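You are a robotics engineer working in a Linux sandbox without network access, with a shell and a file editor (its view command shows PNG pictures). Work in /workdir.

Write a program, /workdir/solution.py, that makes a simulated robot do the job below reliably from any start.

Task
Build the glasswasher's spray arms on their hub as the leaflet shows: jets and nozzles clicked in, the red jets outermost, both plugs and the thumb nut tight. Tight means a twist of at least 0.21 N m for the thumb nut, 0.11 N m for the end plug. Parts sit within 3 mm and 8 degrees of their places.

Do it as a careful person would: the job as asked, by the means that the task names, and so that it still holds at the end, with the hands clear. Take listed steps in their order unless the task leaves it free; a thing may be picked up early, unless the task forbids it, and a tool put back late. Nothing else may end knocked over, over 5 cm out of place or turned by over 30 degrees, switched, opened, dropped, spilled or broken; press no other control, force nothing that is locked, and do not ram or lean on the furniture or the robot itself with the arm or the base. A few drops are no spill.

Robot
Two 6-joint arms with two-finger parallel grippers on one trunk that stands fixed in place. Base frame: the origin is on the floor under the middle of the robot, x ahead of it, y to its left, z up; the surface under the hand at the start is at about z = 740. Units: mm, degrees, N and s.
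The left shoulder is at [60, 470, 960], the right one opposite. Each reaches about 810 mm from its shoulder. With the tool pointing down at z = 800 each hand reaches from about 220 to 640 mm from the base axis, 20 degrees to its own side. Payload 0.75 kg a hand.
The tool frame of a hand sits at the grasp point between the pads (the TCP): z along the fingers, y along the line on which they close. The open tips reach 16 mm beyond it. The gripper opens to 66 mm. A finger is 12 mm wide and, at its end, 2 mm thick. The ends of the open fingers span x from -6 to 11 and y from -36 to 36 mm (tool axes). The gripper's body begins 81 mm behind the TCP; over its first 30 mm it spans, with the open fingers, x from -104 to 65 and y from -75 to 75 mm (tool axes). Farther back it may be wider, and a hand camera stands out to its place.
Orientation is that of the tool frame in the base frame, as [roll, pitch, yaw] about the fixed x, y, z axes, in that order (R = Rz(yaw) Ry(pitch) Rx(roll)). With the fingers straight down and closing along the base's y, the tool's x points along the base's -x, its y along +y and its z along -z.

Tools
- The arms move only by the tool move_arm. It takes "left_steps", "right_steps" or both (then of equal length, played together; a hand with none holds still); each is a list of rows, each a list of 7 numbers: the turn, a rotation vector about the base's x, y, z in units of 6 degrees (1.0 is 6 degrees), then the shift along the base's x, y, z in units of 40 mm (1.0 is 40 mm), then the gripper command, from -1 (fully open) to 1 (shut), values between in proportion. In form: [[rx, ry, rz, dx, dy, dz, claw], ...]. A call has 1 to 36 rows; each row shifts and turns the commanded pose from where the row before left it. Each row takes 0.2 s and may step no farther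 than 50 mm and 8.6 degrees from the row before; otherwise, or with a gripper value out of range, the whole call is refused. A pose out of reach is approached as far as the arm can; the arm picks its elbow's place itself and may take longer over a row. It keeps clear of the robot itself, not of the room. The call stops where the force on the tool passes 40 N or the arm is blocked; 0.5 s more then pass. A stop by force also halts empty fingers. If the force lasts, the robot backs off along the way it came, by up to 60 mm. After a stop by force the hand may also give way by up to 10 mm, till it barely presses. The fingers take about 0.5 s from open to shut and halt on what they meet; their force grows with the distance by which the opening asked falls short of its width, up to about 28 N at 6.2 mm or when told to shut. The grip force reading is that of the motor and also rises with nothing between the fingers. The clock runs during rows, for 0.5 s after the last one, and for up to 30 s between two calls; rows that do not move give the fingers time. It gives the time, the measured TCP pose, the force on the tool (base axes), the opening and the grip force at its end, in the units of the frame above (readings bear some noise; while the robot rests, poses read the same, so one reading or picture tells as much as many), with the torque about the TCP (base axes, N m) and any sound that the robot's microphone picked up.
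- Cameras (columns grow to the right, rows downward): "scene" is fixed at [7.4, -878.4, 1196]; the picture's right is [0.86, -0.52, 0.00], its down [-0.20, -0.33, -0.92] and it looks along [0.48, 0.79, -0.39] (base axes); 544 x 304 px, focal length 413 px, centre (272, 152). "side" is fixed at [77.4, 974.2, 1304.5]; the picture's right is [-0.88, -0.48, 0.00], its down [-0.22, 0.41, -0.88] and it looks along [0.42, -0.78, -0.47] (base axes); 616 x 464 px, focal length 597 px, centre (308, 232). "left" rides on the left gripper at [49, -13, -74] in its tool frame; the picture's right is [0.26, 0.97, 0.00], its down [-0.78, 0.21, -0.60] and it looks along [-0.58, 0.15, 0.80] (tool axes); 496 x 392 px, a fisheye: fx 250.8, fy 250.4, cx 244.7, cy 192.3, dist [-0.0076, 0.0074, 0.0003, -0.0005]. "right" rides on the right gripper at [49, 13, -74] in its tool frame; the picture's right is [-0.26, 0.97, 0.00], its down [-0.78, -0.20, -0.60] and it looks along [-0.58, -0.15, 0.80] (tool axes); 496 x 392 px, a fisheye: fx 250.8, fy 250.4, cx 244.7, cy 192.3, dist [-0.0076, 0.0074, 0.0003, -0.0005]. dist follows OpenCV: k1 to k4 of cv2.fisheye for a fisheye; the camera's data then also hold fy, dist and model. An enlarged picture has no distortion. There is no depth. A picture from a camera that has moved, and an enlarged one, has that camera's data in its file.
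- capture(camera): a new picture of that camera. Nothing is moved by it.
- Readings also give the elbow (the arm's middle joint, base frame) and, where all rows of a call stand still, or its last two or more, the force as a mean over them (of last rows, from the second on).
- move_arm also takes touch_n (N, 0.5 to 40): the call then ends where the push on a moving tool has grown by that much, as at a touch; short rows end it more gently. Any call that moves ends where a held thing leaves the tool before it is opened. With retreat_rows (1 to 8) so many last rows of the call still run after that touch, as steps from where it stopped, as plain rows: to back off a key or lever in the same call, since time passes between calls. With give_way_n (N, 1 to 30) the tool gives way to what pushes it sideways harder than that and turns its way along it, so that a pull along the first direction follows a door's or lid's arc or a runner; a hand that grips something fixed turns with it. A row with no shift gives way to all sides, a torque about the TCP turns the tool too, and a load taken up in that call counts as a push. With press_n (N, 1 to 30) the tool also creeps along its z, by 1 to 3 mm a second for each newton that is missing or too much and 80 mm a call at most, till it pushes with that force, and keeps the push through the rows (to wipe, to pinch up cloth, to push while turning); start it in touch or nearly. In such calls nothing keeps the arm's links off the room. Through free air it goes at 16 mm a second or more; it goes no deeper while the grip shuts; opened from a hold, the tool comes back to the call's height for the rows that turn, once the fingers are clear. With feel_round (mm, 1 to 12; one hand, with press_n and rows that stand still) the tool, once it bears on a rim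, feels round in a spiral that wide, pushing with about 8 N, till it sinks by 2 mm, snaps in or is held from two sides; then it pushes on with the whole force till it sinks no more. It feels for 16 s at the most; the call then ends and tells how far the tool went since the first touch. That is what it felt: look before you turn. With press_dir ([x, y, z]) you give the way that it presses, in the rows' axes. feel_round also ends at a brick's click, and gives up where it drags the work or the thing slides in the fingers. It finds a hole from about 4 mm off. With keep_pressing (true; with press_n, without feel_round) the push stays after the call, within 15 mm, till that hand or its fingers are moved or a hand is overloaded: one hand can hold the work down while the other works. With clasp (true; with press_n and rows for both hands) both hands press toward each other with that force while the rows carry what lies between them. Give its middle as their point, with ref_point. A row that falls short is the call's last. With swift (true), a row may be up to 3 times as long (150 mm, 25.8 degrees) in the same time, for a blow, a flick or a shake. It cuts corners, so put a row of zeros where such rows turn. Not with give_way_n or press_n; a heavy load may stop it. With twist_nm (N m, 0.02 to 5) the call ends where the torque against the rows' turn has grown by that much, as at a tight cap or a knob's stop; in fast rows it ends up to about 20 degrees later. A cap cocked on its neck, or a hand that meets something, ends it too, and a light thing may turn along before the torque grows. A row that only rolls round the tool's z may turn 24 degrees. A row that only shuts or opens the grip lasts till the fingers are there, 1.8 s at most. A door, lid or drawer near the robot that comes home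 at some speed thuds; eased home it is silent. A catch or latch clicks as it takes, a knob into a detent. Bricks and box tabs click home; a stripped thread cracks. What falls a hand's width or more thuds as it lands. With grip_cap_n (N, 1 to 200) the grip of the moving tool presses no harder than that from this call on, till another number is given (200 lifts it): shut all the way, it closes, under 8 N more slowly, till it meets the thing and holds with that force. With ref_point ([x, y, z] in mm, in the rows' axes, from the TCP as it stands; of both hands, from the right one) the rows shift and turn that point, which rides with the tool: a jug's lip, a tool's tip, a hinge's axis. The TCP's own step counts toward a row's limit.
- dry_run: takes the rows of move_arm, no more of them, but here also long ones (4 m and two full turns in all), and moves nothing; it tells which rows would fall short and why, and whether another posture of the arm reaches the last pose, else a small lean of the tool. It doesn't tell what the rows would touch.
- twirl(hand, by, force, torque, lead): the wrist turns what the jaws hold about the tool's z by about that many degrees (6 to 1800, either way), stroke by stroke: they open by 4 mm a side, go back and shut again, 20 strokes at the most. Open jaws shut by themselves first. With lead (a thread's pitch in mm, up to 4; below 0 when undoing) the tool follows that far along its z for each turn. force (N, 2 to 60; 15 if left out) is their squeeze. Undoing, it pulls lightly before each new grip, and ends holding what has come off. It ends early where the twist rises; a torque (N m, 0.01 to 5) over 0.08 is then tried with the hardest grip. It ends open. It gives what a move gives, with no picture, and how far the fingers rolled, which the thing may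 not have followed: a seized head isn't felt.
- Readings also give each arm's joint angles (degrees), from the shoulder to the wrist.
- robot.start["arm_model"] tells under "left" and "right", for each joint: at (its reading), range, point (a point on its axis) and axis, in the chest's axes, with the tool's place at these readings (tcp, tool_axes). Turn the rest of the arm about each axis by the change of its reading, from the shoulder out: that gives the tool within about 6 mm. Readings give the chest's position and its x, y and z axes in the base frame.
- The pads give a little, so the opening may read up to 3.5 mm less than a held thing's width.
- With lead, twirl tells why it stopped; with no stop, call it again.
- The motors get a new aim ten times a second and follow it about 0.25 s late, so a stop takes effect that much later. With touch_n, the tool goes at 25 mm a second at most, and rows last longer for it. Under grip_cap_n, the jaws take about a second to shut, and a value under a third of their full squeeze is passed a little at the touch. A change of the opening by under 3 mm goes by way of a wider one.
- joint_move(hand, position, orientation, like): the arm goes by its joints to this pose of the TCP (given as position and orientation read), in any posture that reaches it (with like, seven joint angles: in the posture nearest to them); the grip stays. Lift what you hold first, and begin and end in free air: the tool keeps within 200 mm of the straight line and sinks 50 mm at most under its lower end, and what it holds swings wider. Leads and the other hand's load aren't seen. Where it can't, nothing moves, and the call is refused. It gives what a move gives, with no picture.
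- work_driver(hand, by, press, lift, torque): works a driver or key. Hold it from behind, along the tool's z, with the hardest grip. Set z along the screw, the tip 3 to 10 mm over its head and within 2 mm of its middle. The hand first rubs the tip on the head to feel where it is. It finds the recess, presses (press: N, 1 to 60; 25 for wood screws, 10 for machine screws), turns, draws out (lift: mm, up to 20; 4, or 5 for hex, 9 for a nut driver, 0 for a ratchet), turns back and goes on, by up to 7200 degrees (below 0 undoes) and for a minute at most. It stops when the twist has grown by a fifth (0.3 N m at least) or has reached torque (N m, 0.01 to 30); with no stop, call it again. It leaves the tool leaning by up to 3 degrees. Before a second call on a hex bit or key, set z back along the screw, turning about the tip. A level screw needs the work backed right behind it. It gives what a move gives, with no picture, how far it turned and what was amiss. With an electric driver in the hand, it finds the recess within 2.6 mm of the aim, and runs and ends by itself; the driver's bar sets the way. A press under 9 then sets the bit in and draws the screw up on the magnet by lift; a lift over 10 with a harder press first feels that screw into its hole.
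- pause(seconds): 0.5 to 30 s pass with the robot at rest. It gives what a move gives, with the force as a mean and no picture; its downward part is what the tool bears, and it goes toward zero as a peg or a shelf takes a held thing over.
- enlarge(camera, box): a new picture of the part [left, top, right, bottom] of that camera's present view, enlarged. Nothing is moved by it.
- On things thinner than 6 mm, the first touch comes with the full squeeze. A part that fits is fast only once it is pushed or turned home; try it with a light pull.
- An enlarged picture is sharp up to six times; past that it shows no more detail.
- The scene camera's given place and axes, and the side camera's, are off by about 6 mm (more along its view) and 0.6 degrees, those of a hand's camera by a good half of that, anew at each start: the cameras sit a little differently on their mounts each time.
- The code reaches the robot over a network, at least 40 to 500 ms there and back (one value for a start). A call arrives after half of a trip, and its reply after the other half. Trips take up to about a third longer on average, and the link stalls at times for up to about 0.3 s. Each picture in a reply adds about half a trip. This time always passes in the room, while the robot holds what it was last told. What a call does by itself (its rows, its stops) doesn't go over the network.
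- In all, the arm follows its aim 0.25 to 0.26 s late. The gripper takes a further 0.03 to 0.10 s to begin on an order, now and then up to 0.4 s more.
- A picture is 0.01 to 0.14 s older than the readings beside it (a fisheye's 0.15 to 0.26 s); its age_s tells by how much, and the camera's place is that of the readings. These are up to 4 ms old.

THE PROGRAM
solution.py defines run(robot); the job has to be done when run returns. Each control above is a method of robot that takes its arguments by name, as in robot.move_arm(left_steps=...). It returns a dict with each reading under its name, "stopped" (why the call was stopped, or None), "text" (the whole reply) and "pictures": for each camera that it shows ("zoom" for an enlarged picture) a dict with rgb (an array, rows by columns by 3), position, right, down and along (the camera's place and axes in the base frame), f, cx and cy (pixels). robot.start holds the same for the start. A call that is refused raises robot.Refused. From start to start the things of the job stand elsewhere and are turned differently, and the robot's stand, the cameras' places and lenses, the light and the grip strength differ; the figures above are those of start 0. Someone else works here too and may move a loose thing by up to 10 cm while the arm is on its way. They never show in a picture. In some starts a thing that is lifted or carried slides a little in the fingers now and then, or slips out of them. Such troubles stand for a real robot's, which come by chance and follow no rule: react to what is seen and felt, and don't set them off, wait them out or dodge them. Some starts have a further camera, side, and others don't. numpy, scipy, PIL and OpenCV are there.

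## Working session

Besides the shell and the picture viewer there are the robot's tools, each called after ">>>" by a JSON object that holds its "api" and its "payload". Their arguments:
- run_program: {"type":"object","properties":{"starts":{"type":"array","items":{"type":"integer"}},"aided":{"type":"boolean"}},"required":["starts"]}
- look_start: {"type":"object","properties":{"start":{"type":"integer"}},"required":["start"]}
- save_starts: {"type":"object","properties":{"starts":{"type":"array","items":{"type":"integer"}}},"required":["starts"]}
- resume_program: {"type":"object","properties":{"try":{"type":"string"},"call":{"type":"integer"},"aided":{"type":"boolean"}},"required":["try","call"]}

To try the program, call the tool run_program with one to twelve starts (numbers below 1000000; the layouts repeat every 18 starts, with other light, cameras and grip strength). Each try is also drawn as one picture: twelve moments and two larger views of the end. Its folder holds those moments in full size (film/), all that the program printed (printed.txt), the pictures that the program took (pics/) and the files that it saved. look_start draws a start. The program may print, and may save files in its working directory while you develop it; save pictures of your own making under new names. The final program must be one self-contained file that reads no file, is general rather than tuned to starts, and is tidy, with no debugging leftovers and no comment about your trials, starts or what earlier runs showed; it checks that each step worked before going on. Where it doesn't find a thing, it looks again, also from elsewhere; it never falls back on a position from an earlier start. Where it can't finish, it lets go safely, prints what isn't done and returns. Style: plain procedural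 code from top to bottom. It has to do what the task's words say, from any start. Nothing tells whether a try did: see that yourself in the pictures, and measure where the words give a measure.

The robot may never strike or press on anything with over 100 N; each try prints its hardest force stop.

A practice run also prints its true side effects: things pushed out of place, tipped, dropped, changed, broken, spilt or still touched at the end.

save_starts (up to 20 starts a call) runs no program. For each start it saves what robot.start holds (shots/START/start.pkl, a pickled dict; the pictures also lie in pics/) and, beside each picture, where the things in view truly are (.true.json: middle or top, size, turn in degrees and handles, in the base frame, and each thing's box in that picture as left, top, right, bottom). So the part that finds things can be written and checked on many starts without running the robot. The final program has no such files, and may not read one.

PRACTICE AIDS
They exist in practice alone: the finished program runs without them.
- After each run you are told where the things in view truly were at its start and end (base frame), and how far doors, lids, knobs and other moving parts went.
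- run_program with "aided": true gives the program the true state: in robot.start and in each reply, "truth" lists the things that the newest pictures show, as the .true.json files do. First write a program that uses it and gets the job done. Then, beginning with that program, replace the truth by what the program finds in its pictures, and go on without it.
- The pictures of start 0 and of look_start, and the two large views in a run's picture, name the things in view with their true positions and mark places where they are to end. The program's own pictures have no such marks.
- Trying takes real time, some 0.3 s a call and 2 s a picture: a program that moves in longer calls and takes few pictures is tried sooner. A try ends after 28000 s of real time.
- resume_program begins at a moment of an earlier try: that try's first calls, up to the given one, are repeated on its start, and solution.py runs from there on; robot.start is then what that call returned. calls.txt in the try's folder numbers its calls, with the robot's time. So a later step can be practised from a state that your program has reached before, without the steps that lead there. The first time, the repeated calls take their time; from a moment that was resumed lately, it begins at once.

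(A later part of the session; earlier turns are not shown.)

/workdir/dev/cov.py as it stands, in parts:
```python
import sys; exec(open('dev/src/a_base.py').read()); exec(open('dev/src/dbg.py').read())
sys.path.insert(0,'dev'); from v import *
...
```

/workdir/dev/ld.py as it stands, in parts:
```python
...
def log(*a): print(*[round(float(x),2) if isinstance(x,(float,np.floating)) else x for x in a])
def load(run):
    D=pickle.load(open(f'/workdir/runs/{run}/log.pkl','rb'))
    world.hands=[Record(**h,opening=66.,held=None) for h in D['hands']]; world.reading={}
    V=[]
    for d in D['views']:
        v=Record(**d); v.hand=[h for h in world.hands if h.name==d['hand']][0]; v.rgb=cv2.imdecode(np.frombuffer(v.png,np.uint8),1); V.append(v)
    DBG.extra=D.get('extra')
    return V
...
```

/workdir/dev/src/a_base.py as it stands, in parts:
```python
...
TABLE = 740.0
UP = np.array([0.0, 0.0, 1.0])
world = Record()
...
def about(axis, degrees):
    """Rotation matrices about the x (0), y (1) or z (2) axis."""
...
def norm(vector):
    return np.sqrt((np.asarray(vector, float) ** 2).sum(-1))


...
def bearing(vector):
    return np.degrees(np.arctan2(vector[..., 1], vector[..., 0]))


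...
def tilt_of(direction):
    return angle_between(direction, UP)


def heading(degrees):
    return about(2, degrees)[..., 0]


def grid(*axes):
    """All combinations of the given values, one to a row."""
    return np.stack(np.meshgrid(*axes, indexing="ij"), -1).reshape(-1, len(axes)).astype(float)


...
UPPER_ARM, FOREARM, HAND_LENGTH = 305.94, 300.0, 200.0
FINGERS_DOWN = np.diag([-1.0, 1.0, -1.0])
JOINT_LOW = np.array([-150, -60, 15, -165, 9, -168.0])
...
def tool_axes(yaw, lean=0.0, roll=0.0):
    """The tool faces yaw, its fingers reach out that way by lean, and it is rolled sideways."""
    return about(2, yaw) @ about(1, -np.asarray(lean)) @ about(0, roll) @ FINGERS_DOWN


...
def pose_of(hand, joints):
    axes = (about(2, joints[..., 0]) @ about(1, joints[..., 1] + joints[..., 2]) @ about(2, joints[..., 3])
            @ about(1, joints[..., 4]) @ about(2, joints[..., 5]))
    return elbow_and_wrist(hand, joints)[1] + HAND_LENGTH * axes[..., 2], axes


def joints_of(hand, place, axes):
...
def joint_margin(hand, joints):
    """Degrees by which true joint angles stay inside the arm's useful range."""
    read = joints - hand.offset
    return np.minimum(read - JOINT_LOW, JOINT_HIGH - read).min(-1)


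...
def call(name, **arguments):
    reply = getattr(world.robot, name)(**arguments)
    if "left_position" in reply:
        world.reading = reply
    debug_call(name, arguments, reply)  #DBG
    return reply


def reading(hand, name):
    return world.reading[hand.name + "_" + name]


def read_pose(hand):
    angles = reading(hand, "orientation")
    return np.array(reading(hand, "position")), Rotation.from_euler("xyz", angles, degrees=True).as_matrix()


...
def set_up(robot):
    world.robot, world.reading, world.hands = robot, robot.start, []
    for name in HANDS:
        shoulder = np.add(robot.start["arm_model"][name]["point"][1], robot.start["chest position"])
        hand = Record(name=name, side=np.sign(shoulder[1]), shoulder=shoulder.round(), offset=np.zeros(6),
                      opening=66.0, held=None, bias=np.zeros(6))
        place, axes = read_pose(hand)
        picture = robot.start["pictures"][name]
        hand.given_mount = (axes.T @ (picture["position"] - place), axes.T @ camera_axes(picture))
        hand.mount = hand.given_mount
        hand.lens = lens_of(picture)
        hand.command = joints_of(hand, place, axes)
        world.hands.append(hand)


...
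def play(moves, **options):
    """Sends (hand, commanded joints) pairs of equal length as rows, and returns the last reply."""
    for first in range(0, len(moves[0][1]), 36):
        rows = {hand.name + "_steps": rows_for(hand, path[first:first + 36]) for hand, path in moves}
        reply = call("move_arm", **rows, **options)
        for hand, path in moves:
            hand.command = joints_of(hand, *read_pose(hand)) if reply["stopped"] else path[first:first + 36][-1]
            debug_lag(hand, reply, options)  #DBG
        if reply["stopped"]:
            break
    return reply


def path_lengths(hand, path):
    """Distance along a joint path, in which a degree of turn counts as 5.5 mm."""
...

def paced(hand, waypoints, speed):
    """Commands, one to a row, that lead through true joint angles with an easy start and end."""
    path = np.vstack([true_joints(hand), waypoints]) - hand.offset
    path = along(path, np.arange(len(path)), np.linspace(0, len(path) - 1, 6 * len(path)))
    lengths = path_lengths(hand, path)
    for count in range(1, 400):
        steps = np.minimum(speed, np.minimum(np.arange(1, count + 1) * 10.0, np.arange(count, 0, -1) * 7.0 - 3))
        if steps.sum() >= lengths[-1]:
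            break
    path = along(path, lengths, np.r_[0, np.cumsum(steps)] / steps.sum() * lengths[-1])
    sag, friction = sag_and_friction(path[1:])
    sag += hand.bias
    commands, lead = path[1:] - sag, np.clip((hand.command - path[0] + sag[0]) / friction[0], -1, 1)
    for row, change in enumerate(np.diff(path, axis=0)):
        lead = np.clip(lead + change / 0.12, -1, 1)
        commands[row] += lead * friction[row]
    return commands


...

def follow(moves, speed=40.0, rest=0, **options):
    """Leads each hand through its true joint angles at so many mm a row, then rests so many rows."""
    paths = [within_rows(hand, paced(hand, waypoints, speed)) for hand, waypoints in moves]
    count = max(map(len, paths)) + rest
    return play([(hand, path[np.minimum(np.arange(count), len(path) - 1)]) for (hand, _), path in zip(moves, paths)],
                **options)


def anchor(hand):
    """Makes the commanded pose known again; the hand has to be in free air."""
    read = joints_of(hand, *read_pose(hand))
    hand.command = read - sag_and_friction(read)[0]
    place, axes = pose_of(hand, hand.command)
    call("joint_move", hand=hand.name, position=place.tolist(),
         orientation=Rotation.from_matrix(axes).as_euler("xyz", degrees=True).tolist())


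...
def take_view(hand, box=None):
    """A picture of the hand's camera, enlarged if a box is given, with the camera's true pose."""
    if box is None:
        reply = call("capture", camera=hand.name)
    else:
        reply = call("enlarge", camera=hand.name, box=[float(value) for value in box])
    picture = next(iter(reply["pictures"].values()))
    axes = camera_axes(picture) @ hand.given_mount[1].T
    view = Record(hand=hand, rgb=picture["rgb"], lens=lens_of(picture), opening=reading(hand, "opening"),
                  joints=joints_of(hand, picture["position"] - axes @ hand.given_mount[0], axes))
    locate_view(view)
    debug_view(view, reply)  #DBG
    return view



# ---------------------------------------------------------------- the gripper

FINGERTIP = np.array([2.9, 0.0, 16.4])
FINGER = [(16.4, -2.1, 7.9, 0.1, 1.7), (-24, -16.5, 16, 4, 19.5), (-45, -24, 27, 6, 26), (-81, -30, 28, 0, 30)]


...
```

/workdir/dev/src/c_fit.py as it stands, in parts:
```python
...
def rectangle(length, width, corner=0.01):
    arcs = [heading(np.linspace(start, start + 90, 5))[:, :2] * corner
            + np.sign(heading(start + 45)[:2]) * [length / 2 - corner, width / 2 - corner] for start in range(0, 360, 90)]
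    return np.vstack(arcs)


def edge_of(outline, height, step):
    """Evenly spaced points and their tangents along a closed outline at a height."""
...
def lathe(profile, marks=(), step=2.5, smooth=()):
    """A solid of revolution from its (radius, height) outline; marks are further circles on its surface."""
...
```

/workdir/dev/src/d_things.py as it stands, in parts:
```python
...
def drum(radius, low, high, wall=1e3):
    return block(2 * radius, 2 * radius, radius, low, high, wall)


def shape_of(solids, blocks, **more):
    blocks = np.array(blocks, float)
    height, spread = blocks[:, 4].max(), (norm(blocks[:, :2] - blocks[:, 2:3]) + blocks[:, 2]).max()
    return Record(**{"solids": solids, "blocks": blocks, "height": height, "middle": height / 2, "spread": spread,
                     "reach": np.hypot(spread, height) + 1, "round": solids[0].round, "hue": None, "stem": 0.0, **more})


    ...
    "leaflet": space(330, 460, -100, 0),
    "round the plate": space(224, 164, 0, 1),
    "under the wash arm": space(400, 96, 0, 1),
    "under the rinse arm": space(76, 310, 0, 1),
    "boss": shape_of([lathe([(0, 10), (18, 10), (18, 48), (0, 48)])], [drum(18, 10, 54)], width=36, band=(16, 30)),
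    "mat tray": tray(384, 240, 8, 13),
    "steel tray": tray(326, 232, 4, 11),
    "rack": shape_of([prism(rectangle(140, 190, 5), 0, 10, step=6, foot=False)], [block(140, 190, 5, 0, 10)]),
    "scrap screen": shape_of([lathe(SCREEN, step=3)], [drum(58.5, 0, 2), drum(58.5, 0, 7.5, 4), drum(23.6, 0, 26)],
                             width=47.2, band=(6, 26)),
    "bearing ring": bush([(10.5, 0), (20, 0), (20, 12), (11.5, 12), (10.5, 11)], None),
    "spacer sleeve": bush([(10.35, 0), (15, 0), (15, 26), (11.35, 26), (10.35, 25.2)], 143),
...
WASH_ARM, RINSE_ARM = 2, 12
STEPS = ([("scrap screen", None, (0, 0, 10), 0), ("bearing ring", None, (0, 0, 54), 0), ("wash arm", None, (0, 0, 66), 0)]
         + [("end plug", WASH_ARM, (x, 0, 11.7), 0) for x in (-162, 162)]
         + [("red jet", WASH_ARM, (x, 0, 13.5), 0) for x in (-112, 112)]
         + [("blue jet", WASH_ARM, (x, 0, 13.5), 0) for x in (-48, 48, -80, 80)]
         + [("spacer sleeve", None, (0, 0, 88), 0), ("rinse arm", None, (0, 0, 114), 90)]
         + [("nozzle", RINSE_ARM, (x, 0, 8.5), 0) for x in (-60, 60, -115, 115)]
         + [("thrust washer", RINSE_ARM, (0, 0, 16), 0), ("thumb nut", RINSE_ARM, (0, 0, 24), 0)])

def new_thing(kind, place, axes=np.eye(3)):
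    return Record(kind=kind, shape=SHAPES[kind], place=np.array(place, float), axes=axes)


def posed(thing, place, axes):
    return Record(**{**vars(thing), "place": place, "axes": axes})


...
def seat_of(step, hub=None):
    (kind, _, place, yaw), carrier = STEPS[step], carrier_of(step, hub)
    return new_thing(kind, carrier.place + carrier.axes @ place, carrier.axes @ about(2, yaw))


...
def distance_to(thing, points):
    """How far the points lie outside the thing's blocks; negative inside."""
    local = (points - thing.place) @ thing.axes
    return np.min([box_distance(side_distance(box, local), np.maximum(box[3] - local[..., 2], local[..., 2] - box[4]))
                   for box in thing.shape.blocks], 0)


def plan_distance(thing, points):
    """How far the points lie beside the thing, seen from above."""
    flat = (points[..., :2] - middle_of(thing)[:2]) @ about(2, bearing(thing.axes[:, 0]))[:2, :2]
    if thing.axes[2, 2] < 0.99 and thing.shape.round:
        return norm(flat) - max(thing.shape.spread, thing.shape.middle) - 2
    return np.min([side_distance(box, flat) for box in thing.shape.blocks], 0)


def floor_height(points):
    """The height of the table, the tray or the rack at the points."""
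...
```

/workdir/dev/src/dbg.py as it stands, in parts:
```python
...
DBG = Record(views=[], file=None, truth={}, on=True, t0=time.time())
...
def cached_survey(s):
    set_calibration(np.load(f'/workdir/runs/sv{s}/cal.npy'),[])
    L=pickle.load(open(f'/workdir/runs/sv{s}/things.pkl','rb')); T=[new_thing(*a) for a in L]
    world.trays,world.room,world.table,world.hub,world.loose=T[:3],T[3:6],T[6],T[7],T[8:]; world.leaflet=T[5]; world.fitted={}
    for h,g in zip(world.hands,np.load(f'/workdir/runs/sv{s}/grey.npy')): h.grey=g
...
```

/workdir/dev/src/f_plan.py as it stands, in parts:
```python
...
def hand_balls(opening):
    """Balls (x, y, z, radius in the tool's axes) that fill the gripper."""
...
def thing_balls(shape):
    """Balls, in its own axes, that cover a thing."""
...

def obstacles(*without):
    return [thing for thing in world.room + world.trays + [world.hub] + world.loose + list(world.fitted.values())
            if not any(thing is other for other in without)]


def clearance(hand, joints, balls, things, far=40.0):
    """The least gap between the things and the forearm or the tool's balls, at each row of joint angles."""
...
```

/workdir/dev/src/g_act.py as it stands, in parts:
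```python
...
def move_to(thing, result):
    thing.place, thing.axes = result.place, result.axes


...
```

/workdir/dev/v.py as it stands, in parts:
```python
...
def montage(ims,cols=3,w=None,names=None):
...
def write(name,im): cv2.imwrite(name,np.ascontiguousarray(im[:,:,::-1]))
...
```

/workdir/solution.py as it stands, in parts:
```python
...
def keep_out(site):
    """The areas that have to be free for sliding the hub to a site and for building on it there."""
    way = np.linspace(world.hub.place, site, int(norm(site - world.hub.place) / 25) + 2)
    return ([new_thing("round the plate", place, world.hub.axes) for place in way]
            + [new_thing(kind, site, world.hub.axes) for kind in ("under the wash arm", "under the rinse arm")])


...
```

```bash
cd /workdir
python3 - <<'E'
p='dev/src/a_base.py'; s=open(p).read()
s=s.replace("""        world.reading = reply
""","""        world.reading = reply
    world.heard += " " + str(reply.get("heard", ""))
""")
s=s.replace("world.robot, world.reading, world.hands = robot, robot.start, []","world.robot, world.reading, world.hands, world.heard = robot, robot.start, [], \"\"\n    world.hub, world.loose, world.fitted = None, [], {}")
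s=s.replace("""            hand.command = joints_of(hand, *read_pose(hand)) if reply["stopped"] else path[first:first + 36][-1]
""","""            hand.command = path[first:first + 36][-1]
""")
s=s.replace("""        if reply["stopped"]:
            break
    return reply
""","""        if reply["stopped"]:
            for hand, _ in moves:
                anchor(hand)
            return False
    return True
""")
s=s.replace('"""Sends (hand, commanded joints) pairs of equal length as rows, and returns the last reply."""','"""Sends (hand, commanded joints) pairs of equal length as rows; False if the move was stopped."""')
s=s.replace("def paced(hand, waypoints, speed):\n    \"\"\"Commands, one to a row, that lead through true joint angles with an easy start and end.\"\"\"",
'''def give_under(hand, joints, force):
    """By how many degrees the aim has to lie beyond each soft joint for the fingertips to exert a force."""
    places, axes = pose_of(hand, joints + 0.01 * np.vstack([np.zeros(6), np.eye(6)]))
    tips = places + axes @ FINGERTIP
    return (tips[1:] - tips[0]) @ force / np.radians(10) / STIFFNESS


def paced(hand, waypoints, speed, force):
    """Commands, one to a row, that lead through true joint angles with an easy start and end."""''')
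s=s.replace("    sag += hand.bias\n","    sag += hand.bias - give_under(hand, path[len(path) // 2], force)\n")
s=s.replace("def follow(moves, speed=40.0, rest=0, **options):","def follow(moves, speed=40.0, rest=0, force=np.zeros(3), **options):").replace("paced(hand, waypoints, speed))","paced(hand, waypoints, speed, force))")
s=s.replace('"""Makes the commanded pose known again; the hand has to be in free air."""','"""Makes the commanded pose known again, by setting it where the hand rests."""')
s=s.replace("position=place.tolist(),\n","position=place.tolist(), like=list(reading(hand, \"joint angles\")),\n")
s=s.replace("FINGERTIP = np.array([2.9, 0.0, 16.4])\n","")
s=s.replace("FINGERS_DOWN = np.diag","FINGERTIP = np.array([2.9, 0.0, 16.4])\nSTIFFNESS = np.array([1.2, 2.5, 2.4, 1.0, 1.0, 0.35])  # N m for each degree\nFINGERS_DOWN = np.diag")
s=s.replace("return about(2, yaw) @ about(1, -np.asarray(lean)) @ about(0, roll) @ FINGERS_DOWN","return about(2, yaw) @ about(0, roll) @ about(1, -np.asarray(lean)) @ FINGERS_DOWN")
s=s.replace("    return view\n\n\n\n","    return view\n\n\n")
open(p,'w').write(s)

p='dev/src/d_things.py'; s=open(p).read()
s=s.replace('''    "mat tray":''','''    "spot": shape_of([lathe([(0, 0), (4, 0), (4, 1), (0, 1)])], [drum(4, 0, 1)], width=0, band=(0, 1)),
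    "mat tray":''')
s=s.replace('("scrap screen", None, (0, 0, 10), 0), ("bearing ring", None, (0, 0, 54), 0)','("scrap screen", None, (0, 0, 12), 0), ("bearing ring", None, (0, 0, 54), 0)')
s=s.replace('[("thrust washer", RINSE_ARM, (0, 0, 16), 0), ("thumb nut", RINSE_ARM, (0, 0, 24), 0)]','[("thrust washer", None, (0, 0, 130), 0), ("thumb nut", None, (0, 0, 138), 0)]')
open(p,'w').write(s)

p='dev/src/f_plan.py'; s=open(p).read()
s=s[:s.index('LEANS = ')]+'''# A grip is (lean from the part's axis, extra height, azimuth about that axis, roll). The first two are its style.
STYLES = grid(np.arange(-172.5, 181, 7.5), [0, 3.5])
GRIP_DEPTH, GAP, HOVER = 4.5, 4.0, 42.0


def grip_pose(thing, grip):
    """The tool's pose on a thing; the tips stay above the foot of the band by which it is held."""
    lean, extra, azimuth, roll = np.moveaxis(np.asarray(grip, float), -1, 0)
    low, high = thing.shape.band
    low += np.maximum(1.5 + (thing.shape.width / 2 + GAP) * np.abs(np.sin(np.radians(roll))), high - low - 14)
    cosine, sine = np.cos(np.radians(lean)), np.abs(np.sin(np.radians(lean)))
    height = np.where(cosine > 0, np.minimum(low + GRIP_DEPTH * cosine + 5 * sine + extra, max(high, 8) + 2 * cosine),
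                      np.minimum(low + 5, thing.shape.height - 2 + GRIP_DEPTH * cosine - 5 * sine) - extra)
    axes = thing.axes @ tool_axes(azimuth, lean, roll)
    return thing.place + height[..., None] * thing.axes[:, 2] - axes @ (FINGERTIP - [0, 0, GRIP_DEPTH]), axes


def pose_costs(hand, places, axes, opening, things, rise=15.0):
    """What each pose of the tool costs: awkward postures and narrow room cost more."""
    joints, tilt = joints_of(hand, places, axes), tilt_of(-axes[..., 2])
    margin = np.minimum(joint_margin(hand, joints), joint_margin(hand, joints_of(hand, places + rise * UP, axes)))
    good = (margin > 1.5) & (tilt < 63)
    costs = np.full(len(places), np.inf)
    if good.any():
        balls = hand_balls(min(66, opening))
        balls[:, 3] += np.interp(balls[:, 2], [-90, 0, 10], [4, -1, -2])
        room = clearance(hand, joints[good], balls, things, 15)
        costs[good] = 8 * np.exp(-room) + 0.5 * np.exp(-room / 6)
    return (costs + (tilt / 45) ** 4 + 0.5 * (axes[:, 2, 0] > 0.1) + 3 * np.exp(-np.maximum(margin, 0) / 5)
            + (joints[:, 3] / 200) ** 2 + (joints[:, 5] / 200) ** 2)


def grip_costs(hand, thing, grips, things, gap=GAP, rise=15.0):
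    shallow = grips[:, 1] * (0.25 if thing.shape.height < 10 else 0.03)
    return (pose_costs(hand, *grip_pose(thing, grips), thing.shape.width + 2 * gap, things, rise)
            + ((grips[:, 0] - 10) / 90) ** 2 + shallow + (grips[:, 3] / 10) ** 2)


def best_grips(thing, things, gap=GAP, may_roll=False):
    """By hand and style, the cost of the best grip on a thing in this pose, and that grip."""
    turns = grid(np.arange(0, 360, 12 if thing.shape.round else 180),
                 np.arange(-12, 13, 6) if may_roll and not thing.shape.round else [0])
    grips = np.hstack([np.repeat(STYLES, len(turns), 0), np.tile(turns, (len(STYLES), 1))])
    likely = np.abs(np.abs(grips[:, 0]) - tilt_of(thing.axes[:, 2])) < 63
    costs = np.full((len(world.hands), len(grips)), np.inf)
    for own, hand in zip(costs, world.hands):
        own[likely] = grip_costs(hand, thing, grips[likely], things, gap)
    costs = costs.reshape(len(world.hands), len(STYLES), -1)
    return Record(costs=costs.min(2), grips=grips[np.arange(len(STYLES)) * len(turns) + costs.argmin(2)])


'''
s=s.replace("""def obstacles(*without):""",'''def points_of(thing):
    """Middles and radii of the balls that cover a thing where it is."""
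    balls = thing_balls(thing.shape)
    return thing.place + balls[:, :3] @ thing.axes.T, balls[:, 3]


def obstacles(*without):''')
open(p,'w').write(s)
E
cat > dev/src/h_moves.py <<'E'
# ---------------------------------------------------------------- planning a part's way

def room_at(points, part, avoid):
    """How far points on the table lie from other things, from the trays' rims and from the areas to avoid."""
    others = [thing for thing in [world.hub] + world.loose if thing is not part]
    return np.min([plan_distance(thing, points) for thing in others + avoid]
                  + [np.abs(plan_distance(tray, points) + 2) - 3 for tray in world.trays]
                  + [-plan_distance(world.table, points) - 10, distance_to(world.leaflet, points)], 0)


def waiting_poses(part, avoid, hands):
    """A few good poses, with their tolls, in which the part can wait within reach of all these hands."""
    places = grid(np.arange(280, 660, 10), np.arange(-700, 701, 10), [TABLE])
    places[:, 2] = floor_height(places)
    room = np.where(places[:, 2] > TABLE + 10, 0, room_at(places, part, avoid))
    poses, tree = [], cKDTree(places[:, :2])
    for yaw in [0] if part.shape.round else range(0, 180, 15):
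        spare, lines = room - part.shape.spread, [(places - hand.shoulder) * [1, 1, 0] for hand in hands]
        reach = [norm(line) for line in lines]
        if not part.shape.round:
            length = np.linspace(-1, 1, 25)[:, None] * (part.shape.spread - 10) * heading(yaw)
            cells = tree.query((places[:, None] + length)[..., :2], distance_upper_bound=8)[1]
            spare = np.r_[room, 0][cells].min(1) - part.shape.width / 2
            reach = [60 + np.hypot(np.maximum(np.abs(line @ heading(yaw)) - 90, 0), line @ heading(yaw + 90)) for line in lines]
        tolls = np.maximum(np.max(reach, 0) - 570, 0) / 30 + norm(places - part.place) / (300 if len(hands) == 1 else 1500)
        tolls = np.where(spare > 3, tolls + 5 * np.exp(-spare / 8), np.inf)
        for _ in range(3 if part.shape.round else 1):
            if np.isfinite(tolls.min()):
                poses.append((tolls.min(), posed(part, places[tolls.argmin()], about(2, yaw))))
                tolls[norm(places - places[tolls.argmin()]) < 70] = np.inf
    poses = sorted(poses, key=lambda pose: pose[0])[:5]
    if part.axes[2, 2] < -0.3:
        sides = [about(2, yaw) @ about(1, 90) for yaw in range(0, 360, 45)]
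        poses += [(toll, posed(part, pose.place + part.shape.spread * UP - part.shape.middle * axes[:, 2], axes))
                  for toll, pose in poses[:2] for axes in sides]
    return poses


def handle_of(thing):
    """Where a thing is pushed along: the hub by its boss, a part by a spot on its top."""
    if thing.kind == "hub":
        return new_thing("boss", thing.place)
    return new_thing("spot", thing.place + thing.shape.height * thing.axes[:, 2])


def plan_slide(thing, place):
    """The best hand and grip for sliding a thing over the table to a place."""
    grips, best = grid(np.arange(-52.5, 53, 7.5), [0], np.arange(0, 360, 12), [0]), Record(cost=np.inf)
    for hand in world.hands:
        worst = np.zeros(len(grips))
        for there in np.linspace(thing.place, place, 4):
            now = posed(thing, there, thing.axes)
            worst = np.maximum(worst, grip_costs(hand, handle_of(now), grips, obstacles(thing) + [now] * (thing is world.hub), 7, 25))
        if worst.min() < best.cost:
            best = Record(cost=worst.min(), part=thing, hand=hand, grip=grips[worst.argmin()], goal=now, slides=True)
    return best


def sliding_places(part):
    """Places to which a flat part can be slid without touching anything new."""
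    points, radii = points_of(part)
    shifts = np.array([length * heading(way) for length in ((20, 60) if part.shape.round else (50, 90, 130)) for way in range(0, 360, 30)])
    swept = points + np.linspace(0, 1, 14)[:, None, None, None] * shifts[:, None]
    gaps = room_at(swept, part, []) - radii - (0 if part.shape.round else 8)
    return part.place + shifts[(gaps > np.minimum(gaps[0] - 1, 5)).all((0, 2))]


def plan_way(part, seat, avoid):
    """The first leg of the cheapest way to the seat, or just out of the way if there is no seat.

    A leg keeps one grip; between two legs the part waits on the table.
    """
    things = obstacles(part)

    def leg(first, second, goal, more):
        costs = first.costs + second.costs
        best = np.unravel_index(costs.argmin(), costs.shape)
        return Record(cost=costs[best] + more, part=part, hand=world.hands[best[0]], grip=first.grips[best], goal=goal, slides=False)

    start, end = best_grips(part, things, may_roll=True), seat and best_grips(seat, things, 3)
    legs = [leg(start, end, seat, 0) if seat else Record(cost=np.inf)]
    if legs[0].cost > 5 and np.isfinite(start.costs.min()):
        taker = world.hands[start.costs.min(1).argmin()]
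        poses = waiting_poses(part, avoid, world.hands) + waiting_poses(part, avoid, [taker])
        stops = [(toll, pose, best_grips(pose, things), best_grips(pose, things, may_roll=True) if not part.shape.round else None)
                 for toll, pose in poses]
        onward = np.array([leg(off or on, end, seat, 3).cost if seat else 0 for _, _, on, off in stops])
        if seat:
            between = np.array([[leg(off or on, there, None, 3 + toll).cost for toll, _, there, _ in stops] for _, _, on, off in stops])
            onward = np.minimum(onward, (between + onward).min(-1, initial=np.inf))
        legs += [leg(start, on, pose, rest + toll / 2) for (toll, pose, on, _), rest in zip(stops, onward)]
    if min(option.cost for option in legs) > 7 and part.shape.stem == 0 and part.axes[2, 2] > 0.9:
        for place in sliding_places(part):
            there = best_grips(posed(part, place, part.axes), things, may_roll=True)
            rest = min(leg(there, end, seat, 0).cost, there.costs.min() + end.costs.min() + 9) if seat else there.costs.min() + 2
            if rest + 4 < min(option.cost for option in legs):
                legs.append(plan_slide(part, place))
                legs[-1].cost = legs[-1].cost / 2 + rest + 4
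    return min(legs, key=lambda option: option.cost)


E
cat > dev/src/i_hub.py <<'E'
# ---------------------------------------------------------------- a site for the hub

def keep_out(site):
    """The areas that have to be free for sliding the hub to a site and for building on it there."""
    way = np.linspace(world.hub.place, site, int(norm(site - world.hub.place) / 25) + 2)
    return ([new_thing("round the plate", place, world.hub.axes) for place in way]
            + [new_thing(kind, site, world.hub.axes) for kind in ("under the wash arm", "under the rinse arm")])


def in_the_way(areas):
    """The loose parts that reach into the areas; the parts that go on before the arms may lie under these."""
    def intrudes(part):
        points, radii = points_of(part)
        early = part.kind in ("scrap screen", "bearing ring", "wash arm")
        return any((plan_distance(area, points) < radii).any() for area in (areas[:-2] if early else areas))

    return [part for part in world.loose if intrudes(part)]


def site_costs(sites):
    """How awkward it is to build at each site; the plugs and the nut need a hand nearly straight above them."""
    def reach(offsets):
        points = sites[:, None] + np.array(offsets) @ world.hub.axes.T
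        return np.min([norm((points - hand.shoulder)[..., :2]) for hand in world.hands], 0).max(1)

    rim = sites[:, None] + edge_of(rectangle(200, 140), 0, 20)[:, :3] @ world.hub.axes.T
    shift = norm(sites - world.hub.place)
    free = ((np.min([plan_distance(tray, rim).min(1) for tray in world.trays], 0) > 18)
            & (plan_distance(world.table, rim).max(1) < -12)
            & (sites[:, 0] - np.abs(world.hub.axes[0, :2] * [162, 129]).max() > 235))
    screws, nozzles = np.maximum(reach([(162, 0, 0), (-162, 0, 0)]), reach([(0, 0, 0)]) + 8), reach([(0, 115, 0), (0, -115, 0)])
    return (np.where(free | (shift < 1), 0, np.inf) + (np.maximum(screws - 570, 0) / 22) ** 2
            + (np.maximum(nozzles - 620, 0) / 30) ** 2 + shift / 400 + 1.5 * (shift > 1))


def choose_site():
    """The place for the hub where building costs least, with the cost of getting it there."""
    sites = np.vstack([world.hub.place, grid(np.arange(320, 600, 10), np.arange(-450, 451, 10), [world.hub.place[2]])])
    costs, best = site_costs(sites), (np.inf, world.hub.place)
    big = [(step, best_grips(part, obstacles(part), may_roll=True).costs)
           for step in (0, WASH_ARM, RINSE_ARM) for part in world.loose if part.kind == STEPS[step][0]]
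    for _ in range(40):
        index = costs.argmin()
        if costs[index] >= best[0]:
            break
        site, hub = sites[index], posed(world.hub, sites[index], world.hub.axes)
        cost = costs[index] + sum(0.6 if part.shape.spread < 30 else 3 for part in in_the_way(keep_out(site)))
        for step, take in big:
            give = best_grips(seat_of(step, hub), world.room + [hub], 3).costs
            direct = (take + give).min() - take.min() if np.isfinite(take.min()) else give.min()
            cost += min(direct, give.min() + 7) / 1.5
        best = min(best, (cost, site), key=lambda option: option[0])
        costs[(norm(sites - site) < 28) & (np.arange(len(sites)) > 0)], costs[index] = np.inf, np.inf
    log("site", best, site_costs(best[1][None]))  #DBG
    return best[1]


def plan_hub_slide(site):
    """The slide to the site, or as far toward it as one grip serves."""
    legs = []
    for share in (1, 0.75, 0.5, 0.25):
        legs.append(plan_slide(world.hub, world.hub.place + share * (site - world.hub.place)))
        legs[-1].cost += 12 * (1 - share)
    return min(legs, key=lambda leg: leg.cost)


E
cat > dev/t_plan.py <<'E'
exec(open('dev/ld.py').read())
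L=log
def nm(leg): return (f"{leg.hand.name[0]}{'S' if leg.slides else ''}{leg.grip[0]:.0f}{'+' if leg.grip[1] else ''}{'r' if leg.grip[3] else ''}" if hasattr(leg,'hand') else '')+f":{leg.cost:.0f}"
for s in map(int,sys.argv[1].split(',')):
    load(f'sv{s}'); cached_survey(s); t0=time.time(); log=lambda *a:0; site=choose_site(); o=f'{s} {world.hub.place[:2].round()} {bearing(world.hub.axes[:,0]):.0f} -> {site[:2].round()} c{site_costs(site[None])[0]:.1f} '; av=keep_out(site)
    for k in range(10):
        I=in_the_way(av)
        if not I: break
        leg=min((plan_way(part,None,av) for part in I),key=lambda l:l.cost); o+=f'{leg.part.kind[:4] if hasattr(leg,"part") else [p.kind for p in I]}/{nm(leg)} '
        if not np.isfinite(leg.cost): break
        move_to(leg.part,leg.goal)
    while norm(site-world.hub.place)>5:
        b=plan_hub_slide(site); o+=f'| {nm(b)} '
        if not np.isfinite(b.cost): break
        world.hub.place=b.goal.place
    world.hub.place=site; av=keep_out(site); o+='\n    '
    for step in range(len(STEPS)):
      for k in range(3):
        seat=seat_of(step)
        leg,part=min(((plan_way(p,seat,av),p) for p in world.loose if p.kind==seat.kind),key=lambda a:a[0].cost)
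        if leg.cost>4.5 or k or leg.goal is not seat: o+=('' if k else f' [{step}]')+nm(leg)
        if not np.isfinite(leg.cost) or leg.goal is seat: break
        move_to(part,leg.goal); o+='>'
      world.loose=[t for t in world.loose if t is not part]; world.fitted[step]=seat
    print(o,'t%.0f'%(time.time()-t0),flush=True)
E
sed -i 's/opening=66.,held=None)/opening=66.,held=None,bias=np.zeros(6))/' dev/ld.py
export OMP_NUM_THREADS=1 OPENBLAS_NUM_THREADS=1; (python3 dev/t_plan.py 0,1,2,3,4,5,6,7,8 > /tmp/a.txt 2>&1 &  python3 dev/t_plan.py 9,10,11,12,13,14,15,16,17 > /tmp/b.txt 2>&1; wait); cat /tmp/a.txt /tmp/b.txt
```

```text
0 [501. 116.] 77 -> [430. 110.] c1.7 thru/l0:0 | lS45:2 
     [4]r8:4>l15:0 [6]r22:5>l15+:0 [10]r30:5>l8+:0 t3
1 [546.  -1.] 89 -> [410.  60.] c1.9 red /r8:0 spac/l15:1 | rS45:2 
     [4]r8:5>l15:0 t2
2 [ 558. -206.] 8 -> [ 400. -160.] c3.8 nozz/r8:0 blue/r8:0 | rS45:2 
     [2]l-172r:inf t3
3 [451.  24.] 96 -> [400.  80.] c1.7 | rS45:2 
     [6]r0:4>l15+:0 [18]l52:6 t2
4 [501.  57.] 88 -> [400. 140.] c1.8 blue/l15:0 red /l15:1 thru/l8:1 | lS45:2 
     [2]lS38:7>l22:2 [4]r0:4>l8:0 [6]r0:4>l15+:0 [10]r15:4>l8+:0 [15]r0:4>l15+:0 t5
5 [438. 168.] 92 -> [390.  80.] c1.7 red /l0:1 end /l15:1 | lS45:2 
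     [2]l-172r:inf [18]l52:6 t3
6 [560. 150.] 157 -> [430. 190.] c7.5 | lS45:2 
     [0]r38:14>l45:5 [3]r8:4>l15:0 [4]r52+:7 [6]r0:4>l15+:1 [10]r8:4>l15+:1 [15]r15+:5>l15+:1 [18]r52+:7 t4
7 [571.  48.] 107 -> [440.  60.] c1.8 spac/l0:0 blue/l8:0 nozz/r8:0 | lS45:2 
     [15]r8:5>l15+:1 t3
8 [503. 171.] 85 -> [410.  80.] c1.8 nozz/r8:0 thum/l0:0 | lS45:2 
     [2]l-172r:inf [4]r45:9>l8:0 [6]r8:4>l8+:0 [10]r22:5>l8+:0 t3
9 [579.  85.] 178 -> [400. 170.] c2.6 nozz/l8:0 nozz/l15:0 end /l8:1 rins/l0+:1 | lS45:2 
     [5]r8:4>l15+:0 [9]r8:4>l15+:0 [15]r0:4>l15+:1 t8
10 [572. 139.] 130 -> [380.  80.] c4.0 nozz/l0:0 thru/l0:0 blue/r15:1 blue/l0:1 thum/l8:1 | lS45:2 
     [15]r52+:6 t4
11 [569.  53.] 56 -> [410.  30.] c1.9 end /r8:1 wash/l8:2 | lS45:2 
     [4]r8:4>l8:0 [6]r-38+:5 [10]r45+:7 t4
12 [500. 145.] 89 -> [410.  70.] c1.8 red /l8:0 red /l0:0 blue/l8:0 blue/l8:1 | lS45:2 
     [4]r38:8>l0:0 t4
13 [553. 145.] 54 -> [430. 130.] c1.8 red /l0:1 blue/l0:1 nozz/r15:1 | lS45:2 
     [4]r0:6>l15+:1 [6]r8:7>l22+:2 [10]r30:7>l30+:2 t3
14 [536.  19.] 4 -> [ 400. -140.] c4.8 blue/r15:0 end /r0:0 nozz/r0:1 blue/r8:1 | lS45:2 
     [2]l-172r:inf t4
15 [451. -50.] 18 -> [390.  90.] c2.4 spac/l0:1 bear/l15+:1 | rS45:2 
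     [4]r15:4>l8:0 t2
16 [ 475. -293.] 62 -> [ 475. -293.] c0.6 red /r0:1 
     [11]l0:4>r15:0 [12]l22+:7>r30+r:2 [17]l15:5>r8:1 t3
17 [ 560. -185.] 109 -> [390. -80.] c2.0 bear/l15+:1 | rS45:2 
     [12]lS8:13>lS8:14>lS8:13> t6
```

```bash
cd /workdir && cat > dev/t_draw.py <<'E'
exec(open('dev/ld.py').read())
def plan_picture():
    P=grid(np.arange(860,200,-2.5),np.arange(800,-800,-2.5),[757]).reshape(264,640,3); im=np.full((264,640,3),60,np.uint8); im[plan_distance(world.table,P)<0]=200
    for t,c in zip(world.trays,(120,230,90)): im[plan_distance(t,P)<0]=c
    im[distance_to(world.leaflet,P)<0]=(255,255,200)
    for h in world.hands: im[np.abs(norm((P-h.shoulder)[...,:2])-590)<1.5]=(0,160,0); im[np.abs(norm((P-h.shoulder)[...,:2])-720)<1.5]=(255,100,0)
    im[plan_distance(world.hub,P)<0]=(40,60,110)
    for t in world.loose: im[plan_distance(t,P)<0]=(255,0,0) if t.shape.round else (255,0,255)
    for k in (2,12): im[np.abs(plan_distance(seat_of(k),P))<1.5]=(0,255,255)
    return im
if __name__=='__main__':
  I=[]
  for s in map(int,sys.argv[1].split(',')):
    load(f'sv{s}'); cached_survey(s); log=lambda *a:0; world.hub.place=choose_site(); I.append(plan_picture())
  write('/workdir/dev/o.png',montage(I,2,names=sys.argv[1].split(',')))
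E
python3 dev/t_draw.py 2,5,8,14,17,6
```

```text
(no output)
```

View /workdir/dev/o.png

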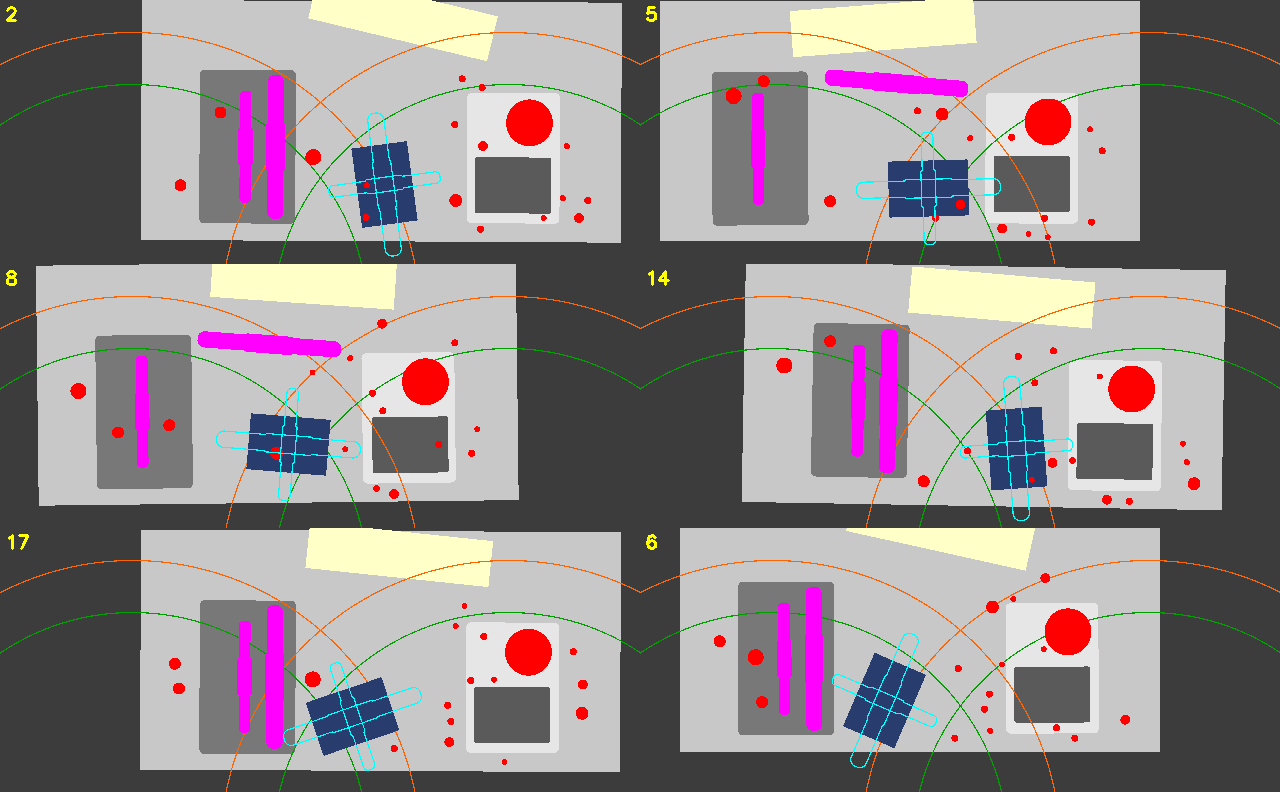

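```bash
cd /workdir && python3 - <<'E'
p='dev/src/i_hub.py'; s=open(p).read()
s=s.replace("cost += min(direct, give.min() + 7) / 1.5","cost += min(direct, give.min() + (9 if step == 0 else 25)) / 1.5")
s=s.replace("for _ in range(40):","for _ in range(80):")
a=s.index("def in_the_way"); b=s.index("def site_costs")
s=s[:a]+'''def in_the_way(areas):
    """The loose parts that reach into the areas; the parts that go on before the arms may lie under these."""
    early = [kind for kind, *_ in STEPS[:WASH_ARM + 1]]
    return [part for part in world.loose if intrudes(part, areas[:-2] if part.kind in early else areas)]


'''+s[b:]
open(p,'w').write(s)
p='dev/src/h_moves.py'; s=open(p).read()
s=s.replace('''def room_at(points, part, avoid):
    """How far points on the table lie from other things, from the trays' rims and from the areas to avoid."""
    others = [thing for thing in [world.hub] + world.loose if thing is not part]
    return np.min([plan_distance(thing, points) for thing in others + avoid]
''','''def intrudes(part, areas, margin=0.0):
    points, radii = points_of(part)
    return any((plan_distance(area, points) < radii + margin).any() for area in areas)


def room_at(points, things):
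    """How far points on the table lie from the things, the hub, the trays' rims and the table's edge."""
    return np.min([plan_distance(thing, points) for thing in things + [world.hub]]
''')
s=s.replace("room_at(places, part, avoid))","room_at(places, avoid + [other for other in world.loose if other is not part]))")
a=s.index("def sliding_places"); b=s.index("def plan_way")
s=s[:a]+'''def sliding_places(part):
    """Places to which a flat part can be slid without meeting anything but small parts."""
    points, radii = points_of(part)
    shifts = np.array([length * heading(way) for length in ((20, 60) if part.shape.round else (50, 90, 130))
                       for way in range(0, 360, 20)])
    swept = points + np.linspace(0, 1, 14)[:, None, None, None] * shifts[:, None]
    gaps = room_at(swept, [other for other in world.loose if other is not part and other.shape.spread > 30]) - radii
    return part.place + shifts[(gaps > np.minimum(gaps[0] - 1, 10)).all((0, 2))]


def fetch(part, end, avoid, limit):
    """The cheapest slide under a limit that brings a part to where it can be gripped, or what must be moved for it."""
    best = Record(cost=limit)
    for place in sliding_places(part):
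        way = [posed(part, there, part.axes) for there in np.linspace(part.place, place, 6)[1:]]
        blocking = [other for other in world.loose if other is not part and intrudes(other, way, 0.1 * part.shape.spread + 4)]
        grips = best_grips(way[-1], obstacles(part, *blocking), may_roll=True).costs
        rest = 4 + len(blocking) + (min((grips + end.costs).min(), grips.min() + end.costs.min() + 9) if end else grips.min() + 2)
        if rest < best.cost and (part.shape.spread > 30 or not blocking):
            leg = plan_slide(part, place)
            cost = rest + leg.cost / 2
            if cost < best.cost:
                best = plan_way(blocking[0], None, avoid + way) if blocking else leg
                best.cost = cost if np.isfinite(best.cost) else limit
    return best if best.cost < limit else Record(cost=np.inf)


'''+s[b:]
a=s.index("    if min(option.cost for option in legs) > 7")
s=s[:a]+'''    limit = min(option.cost for option in legs)
    if limit > 7 and start.costs.min() > 3 and not part.shape.stem and part.axes[2, 2] > 0.9:
        legs.append(fetch(part, end, avoid, limit))
    return min(legs, key=lambda option: option.cost)


'''
open(p,'w').write(s)
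p='dev/t_plan.py'; s=open(p).read()
s=s.replace("for k in range(3):","for k in range(6):").replace("move_to(part,leg.goal); o+='>'","move_to(leg.part,leg.goal); o+='>'")
open(p,'w').write(s)
E
export OMP_NUM_THREADS=1 OPENBLAS_NUM_THREADS=1; (python3 dev/t_plan.py 2,4,5,8 > /tmp/a.txt 2>&1 &  python3 dev/t_plan.py 6,14,16,17 > /tmp/b.txt 2>&1; wait); cat /tmp/a.txt /tmp/b.txt
```

```text
2 [ 558. -206.] 8 -> [400. -70.] c16.8 nozz/r8:0 blue/r0:0 bear/l15+:1 | rS45:2 
     t2
4 [501.  57.] 88 -> [400. 140.] c1.8 blue/l15:0 red /l15:1 thru/l8:1 | lS45:2 
     [2]lS38:6>l15:1 [4]r0:4>l8:0 [6]r0:4>l15+:0 [10]r15:4>l8+:0 [15]r0:4>l15+:0 t4
5 [438. 168.] 92 -> [390.  80.] c1.7 red /l0:1 end /l15:1 | lS45:2 
     [2]l30:8>l22:7>l8:6>lS30:5>l15:1 t4
8 [503. 171.] 85 -> [410.  80.] c1.8 nozz/r8:0 thum/l0:0 | lS45:2 
     [2]l38:7>r38:6>lS38:5>l15:1 [4]r45:9>l8:0 [6]r8:4>l15+:0 [10]r15:5>l15+:0 t4
6 [560. 150.] 157 -> [430. 190.] c7.5 | lS45:2 
     [0]r38:14>l45:5 [3]r8:4>l15:0 [4]r52+:7 [6]r0:4>l15+:1 [10]r8:4>l15+:1 [15]r15+:5>l15+:1 [18]r52+:7 t3
14 [536.  19.] 4 -> [400. -80.] c12.8 end /r0:0 blue/r15:0 | lS45:2 
     [2]l45:5 t2
16 [ 475. -293.] 62 -> [ 400. -170.] c4.8 wash/r30+:6 | rS45:2 
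     [12]l52+:7 t3
17 [ 560. -185.] 109 -> [390. -80.] c2.0 bear/l15+:1 | rS45:2 
     [12]l-172r:inf t3
```

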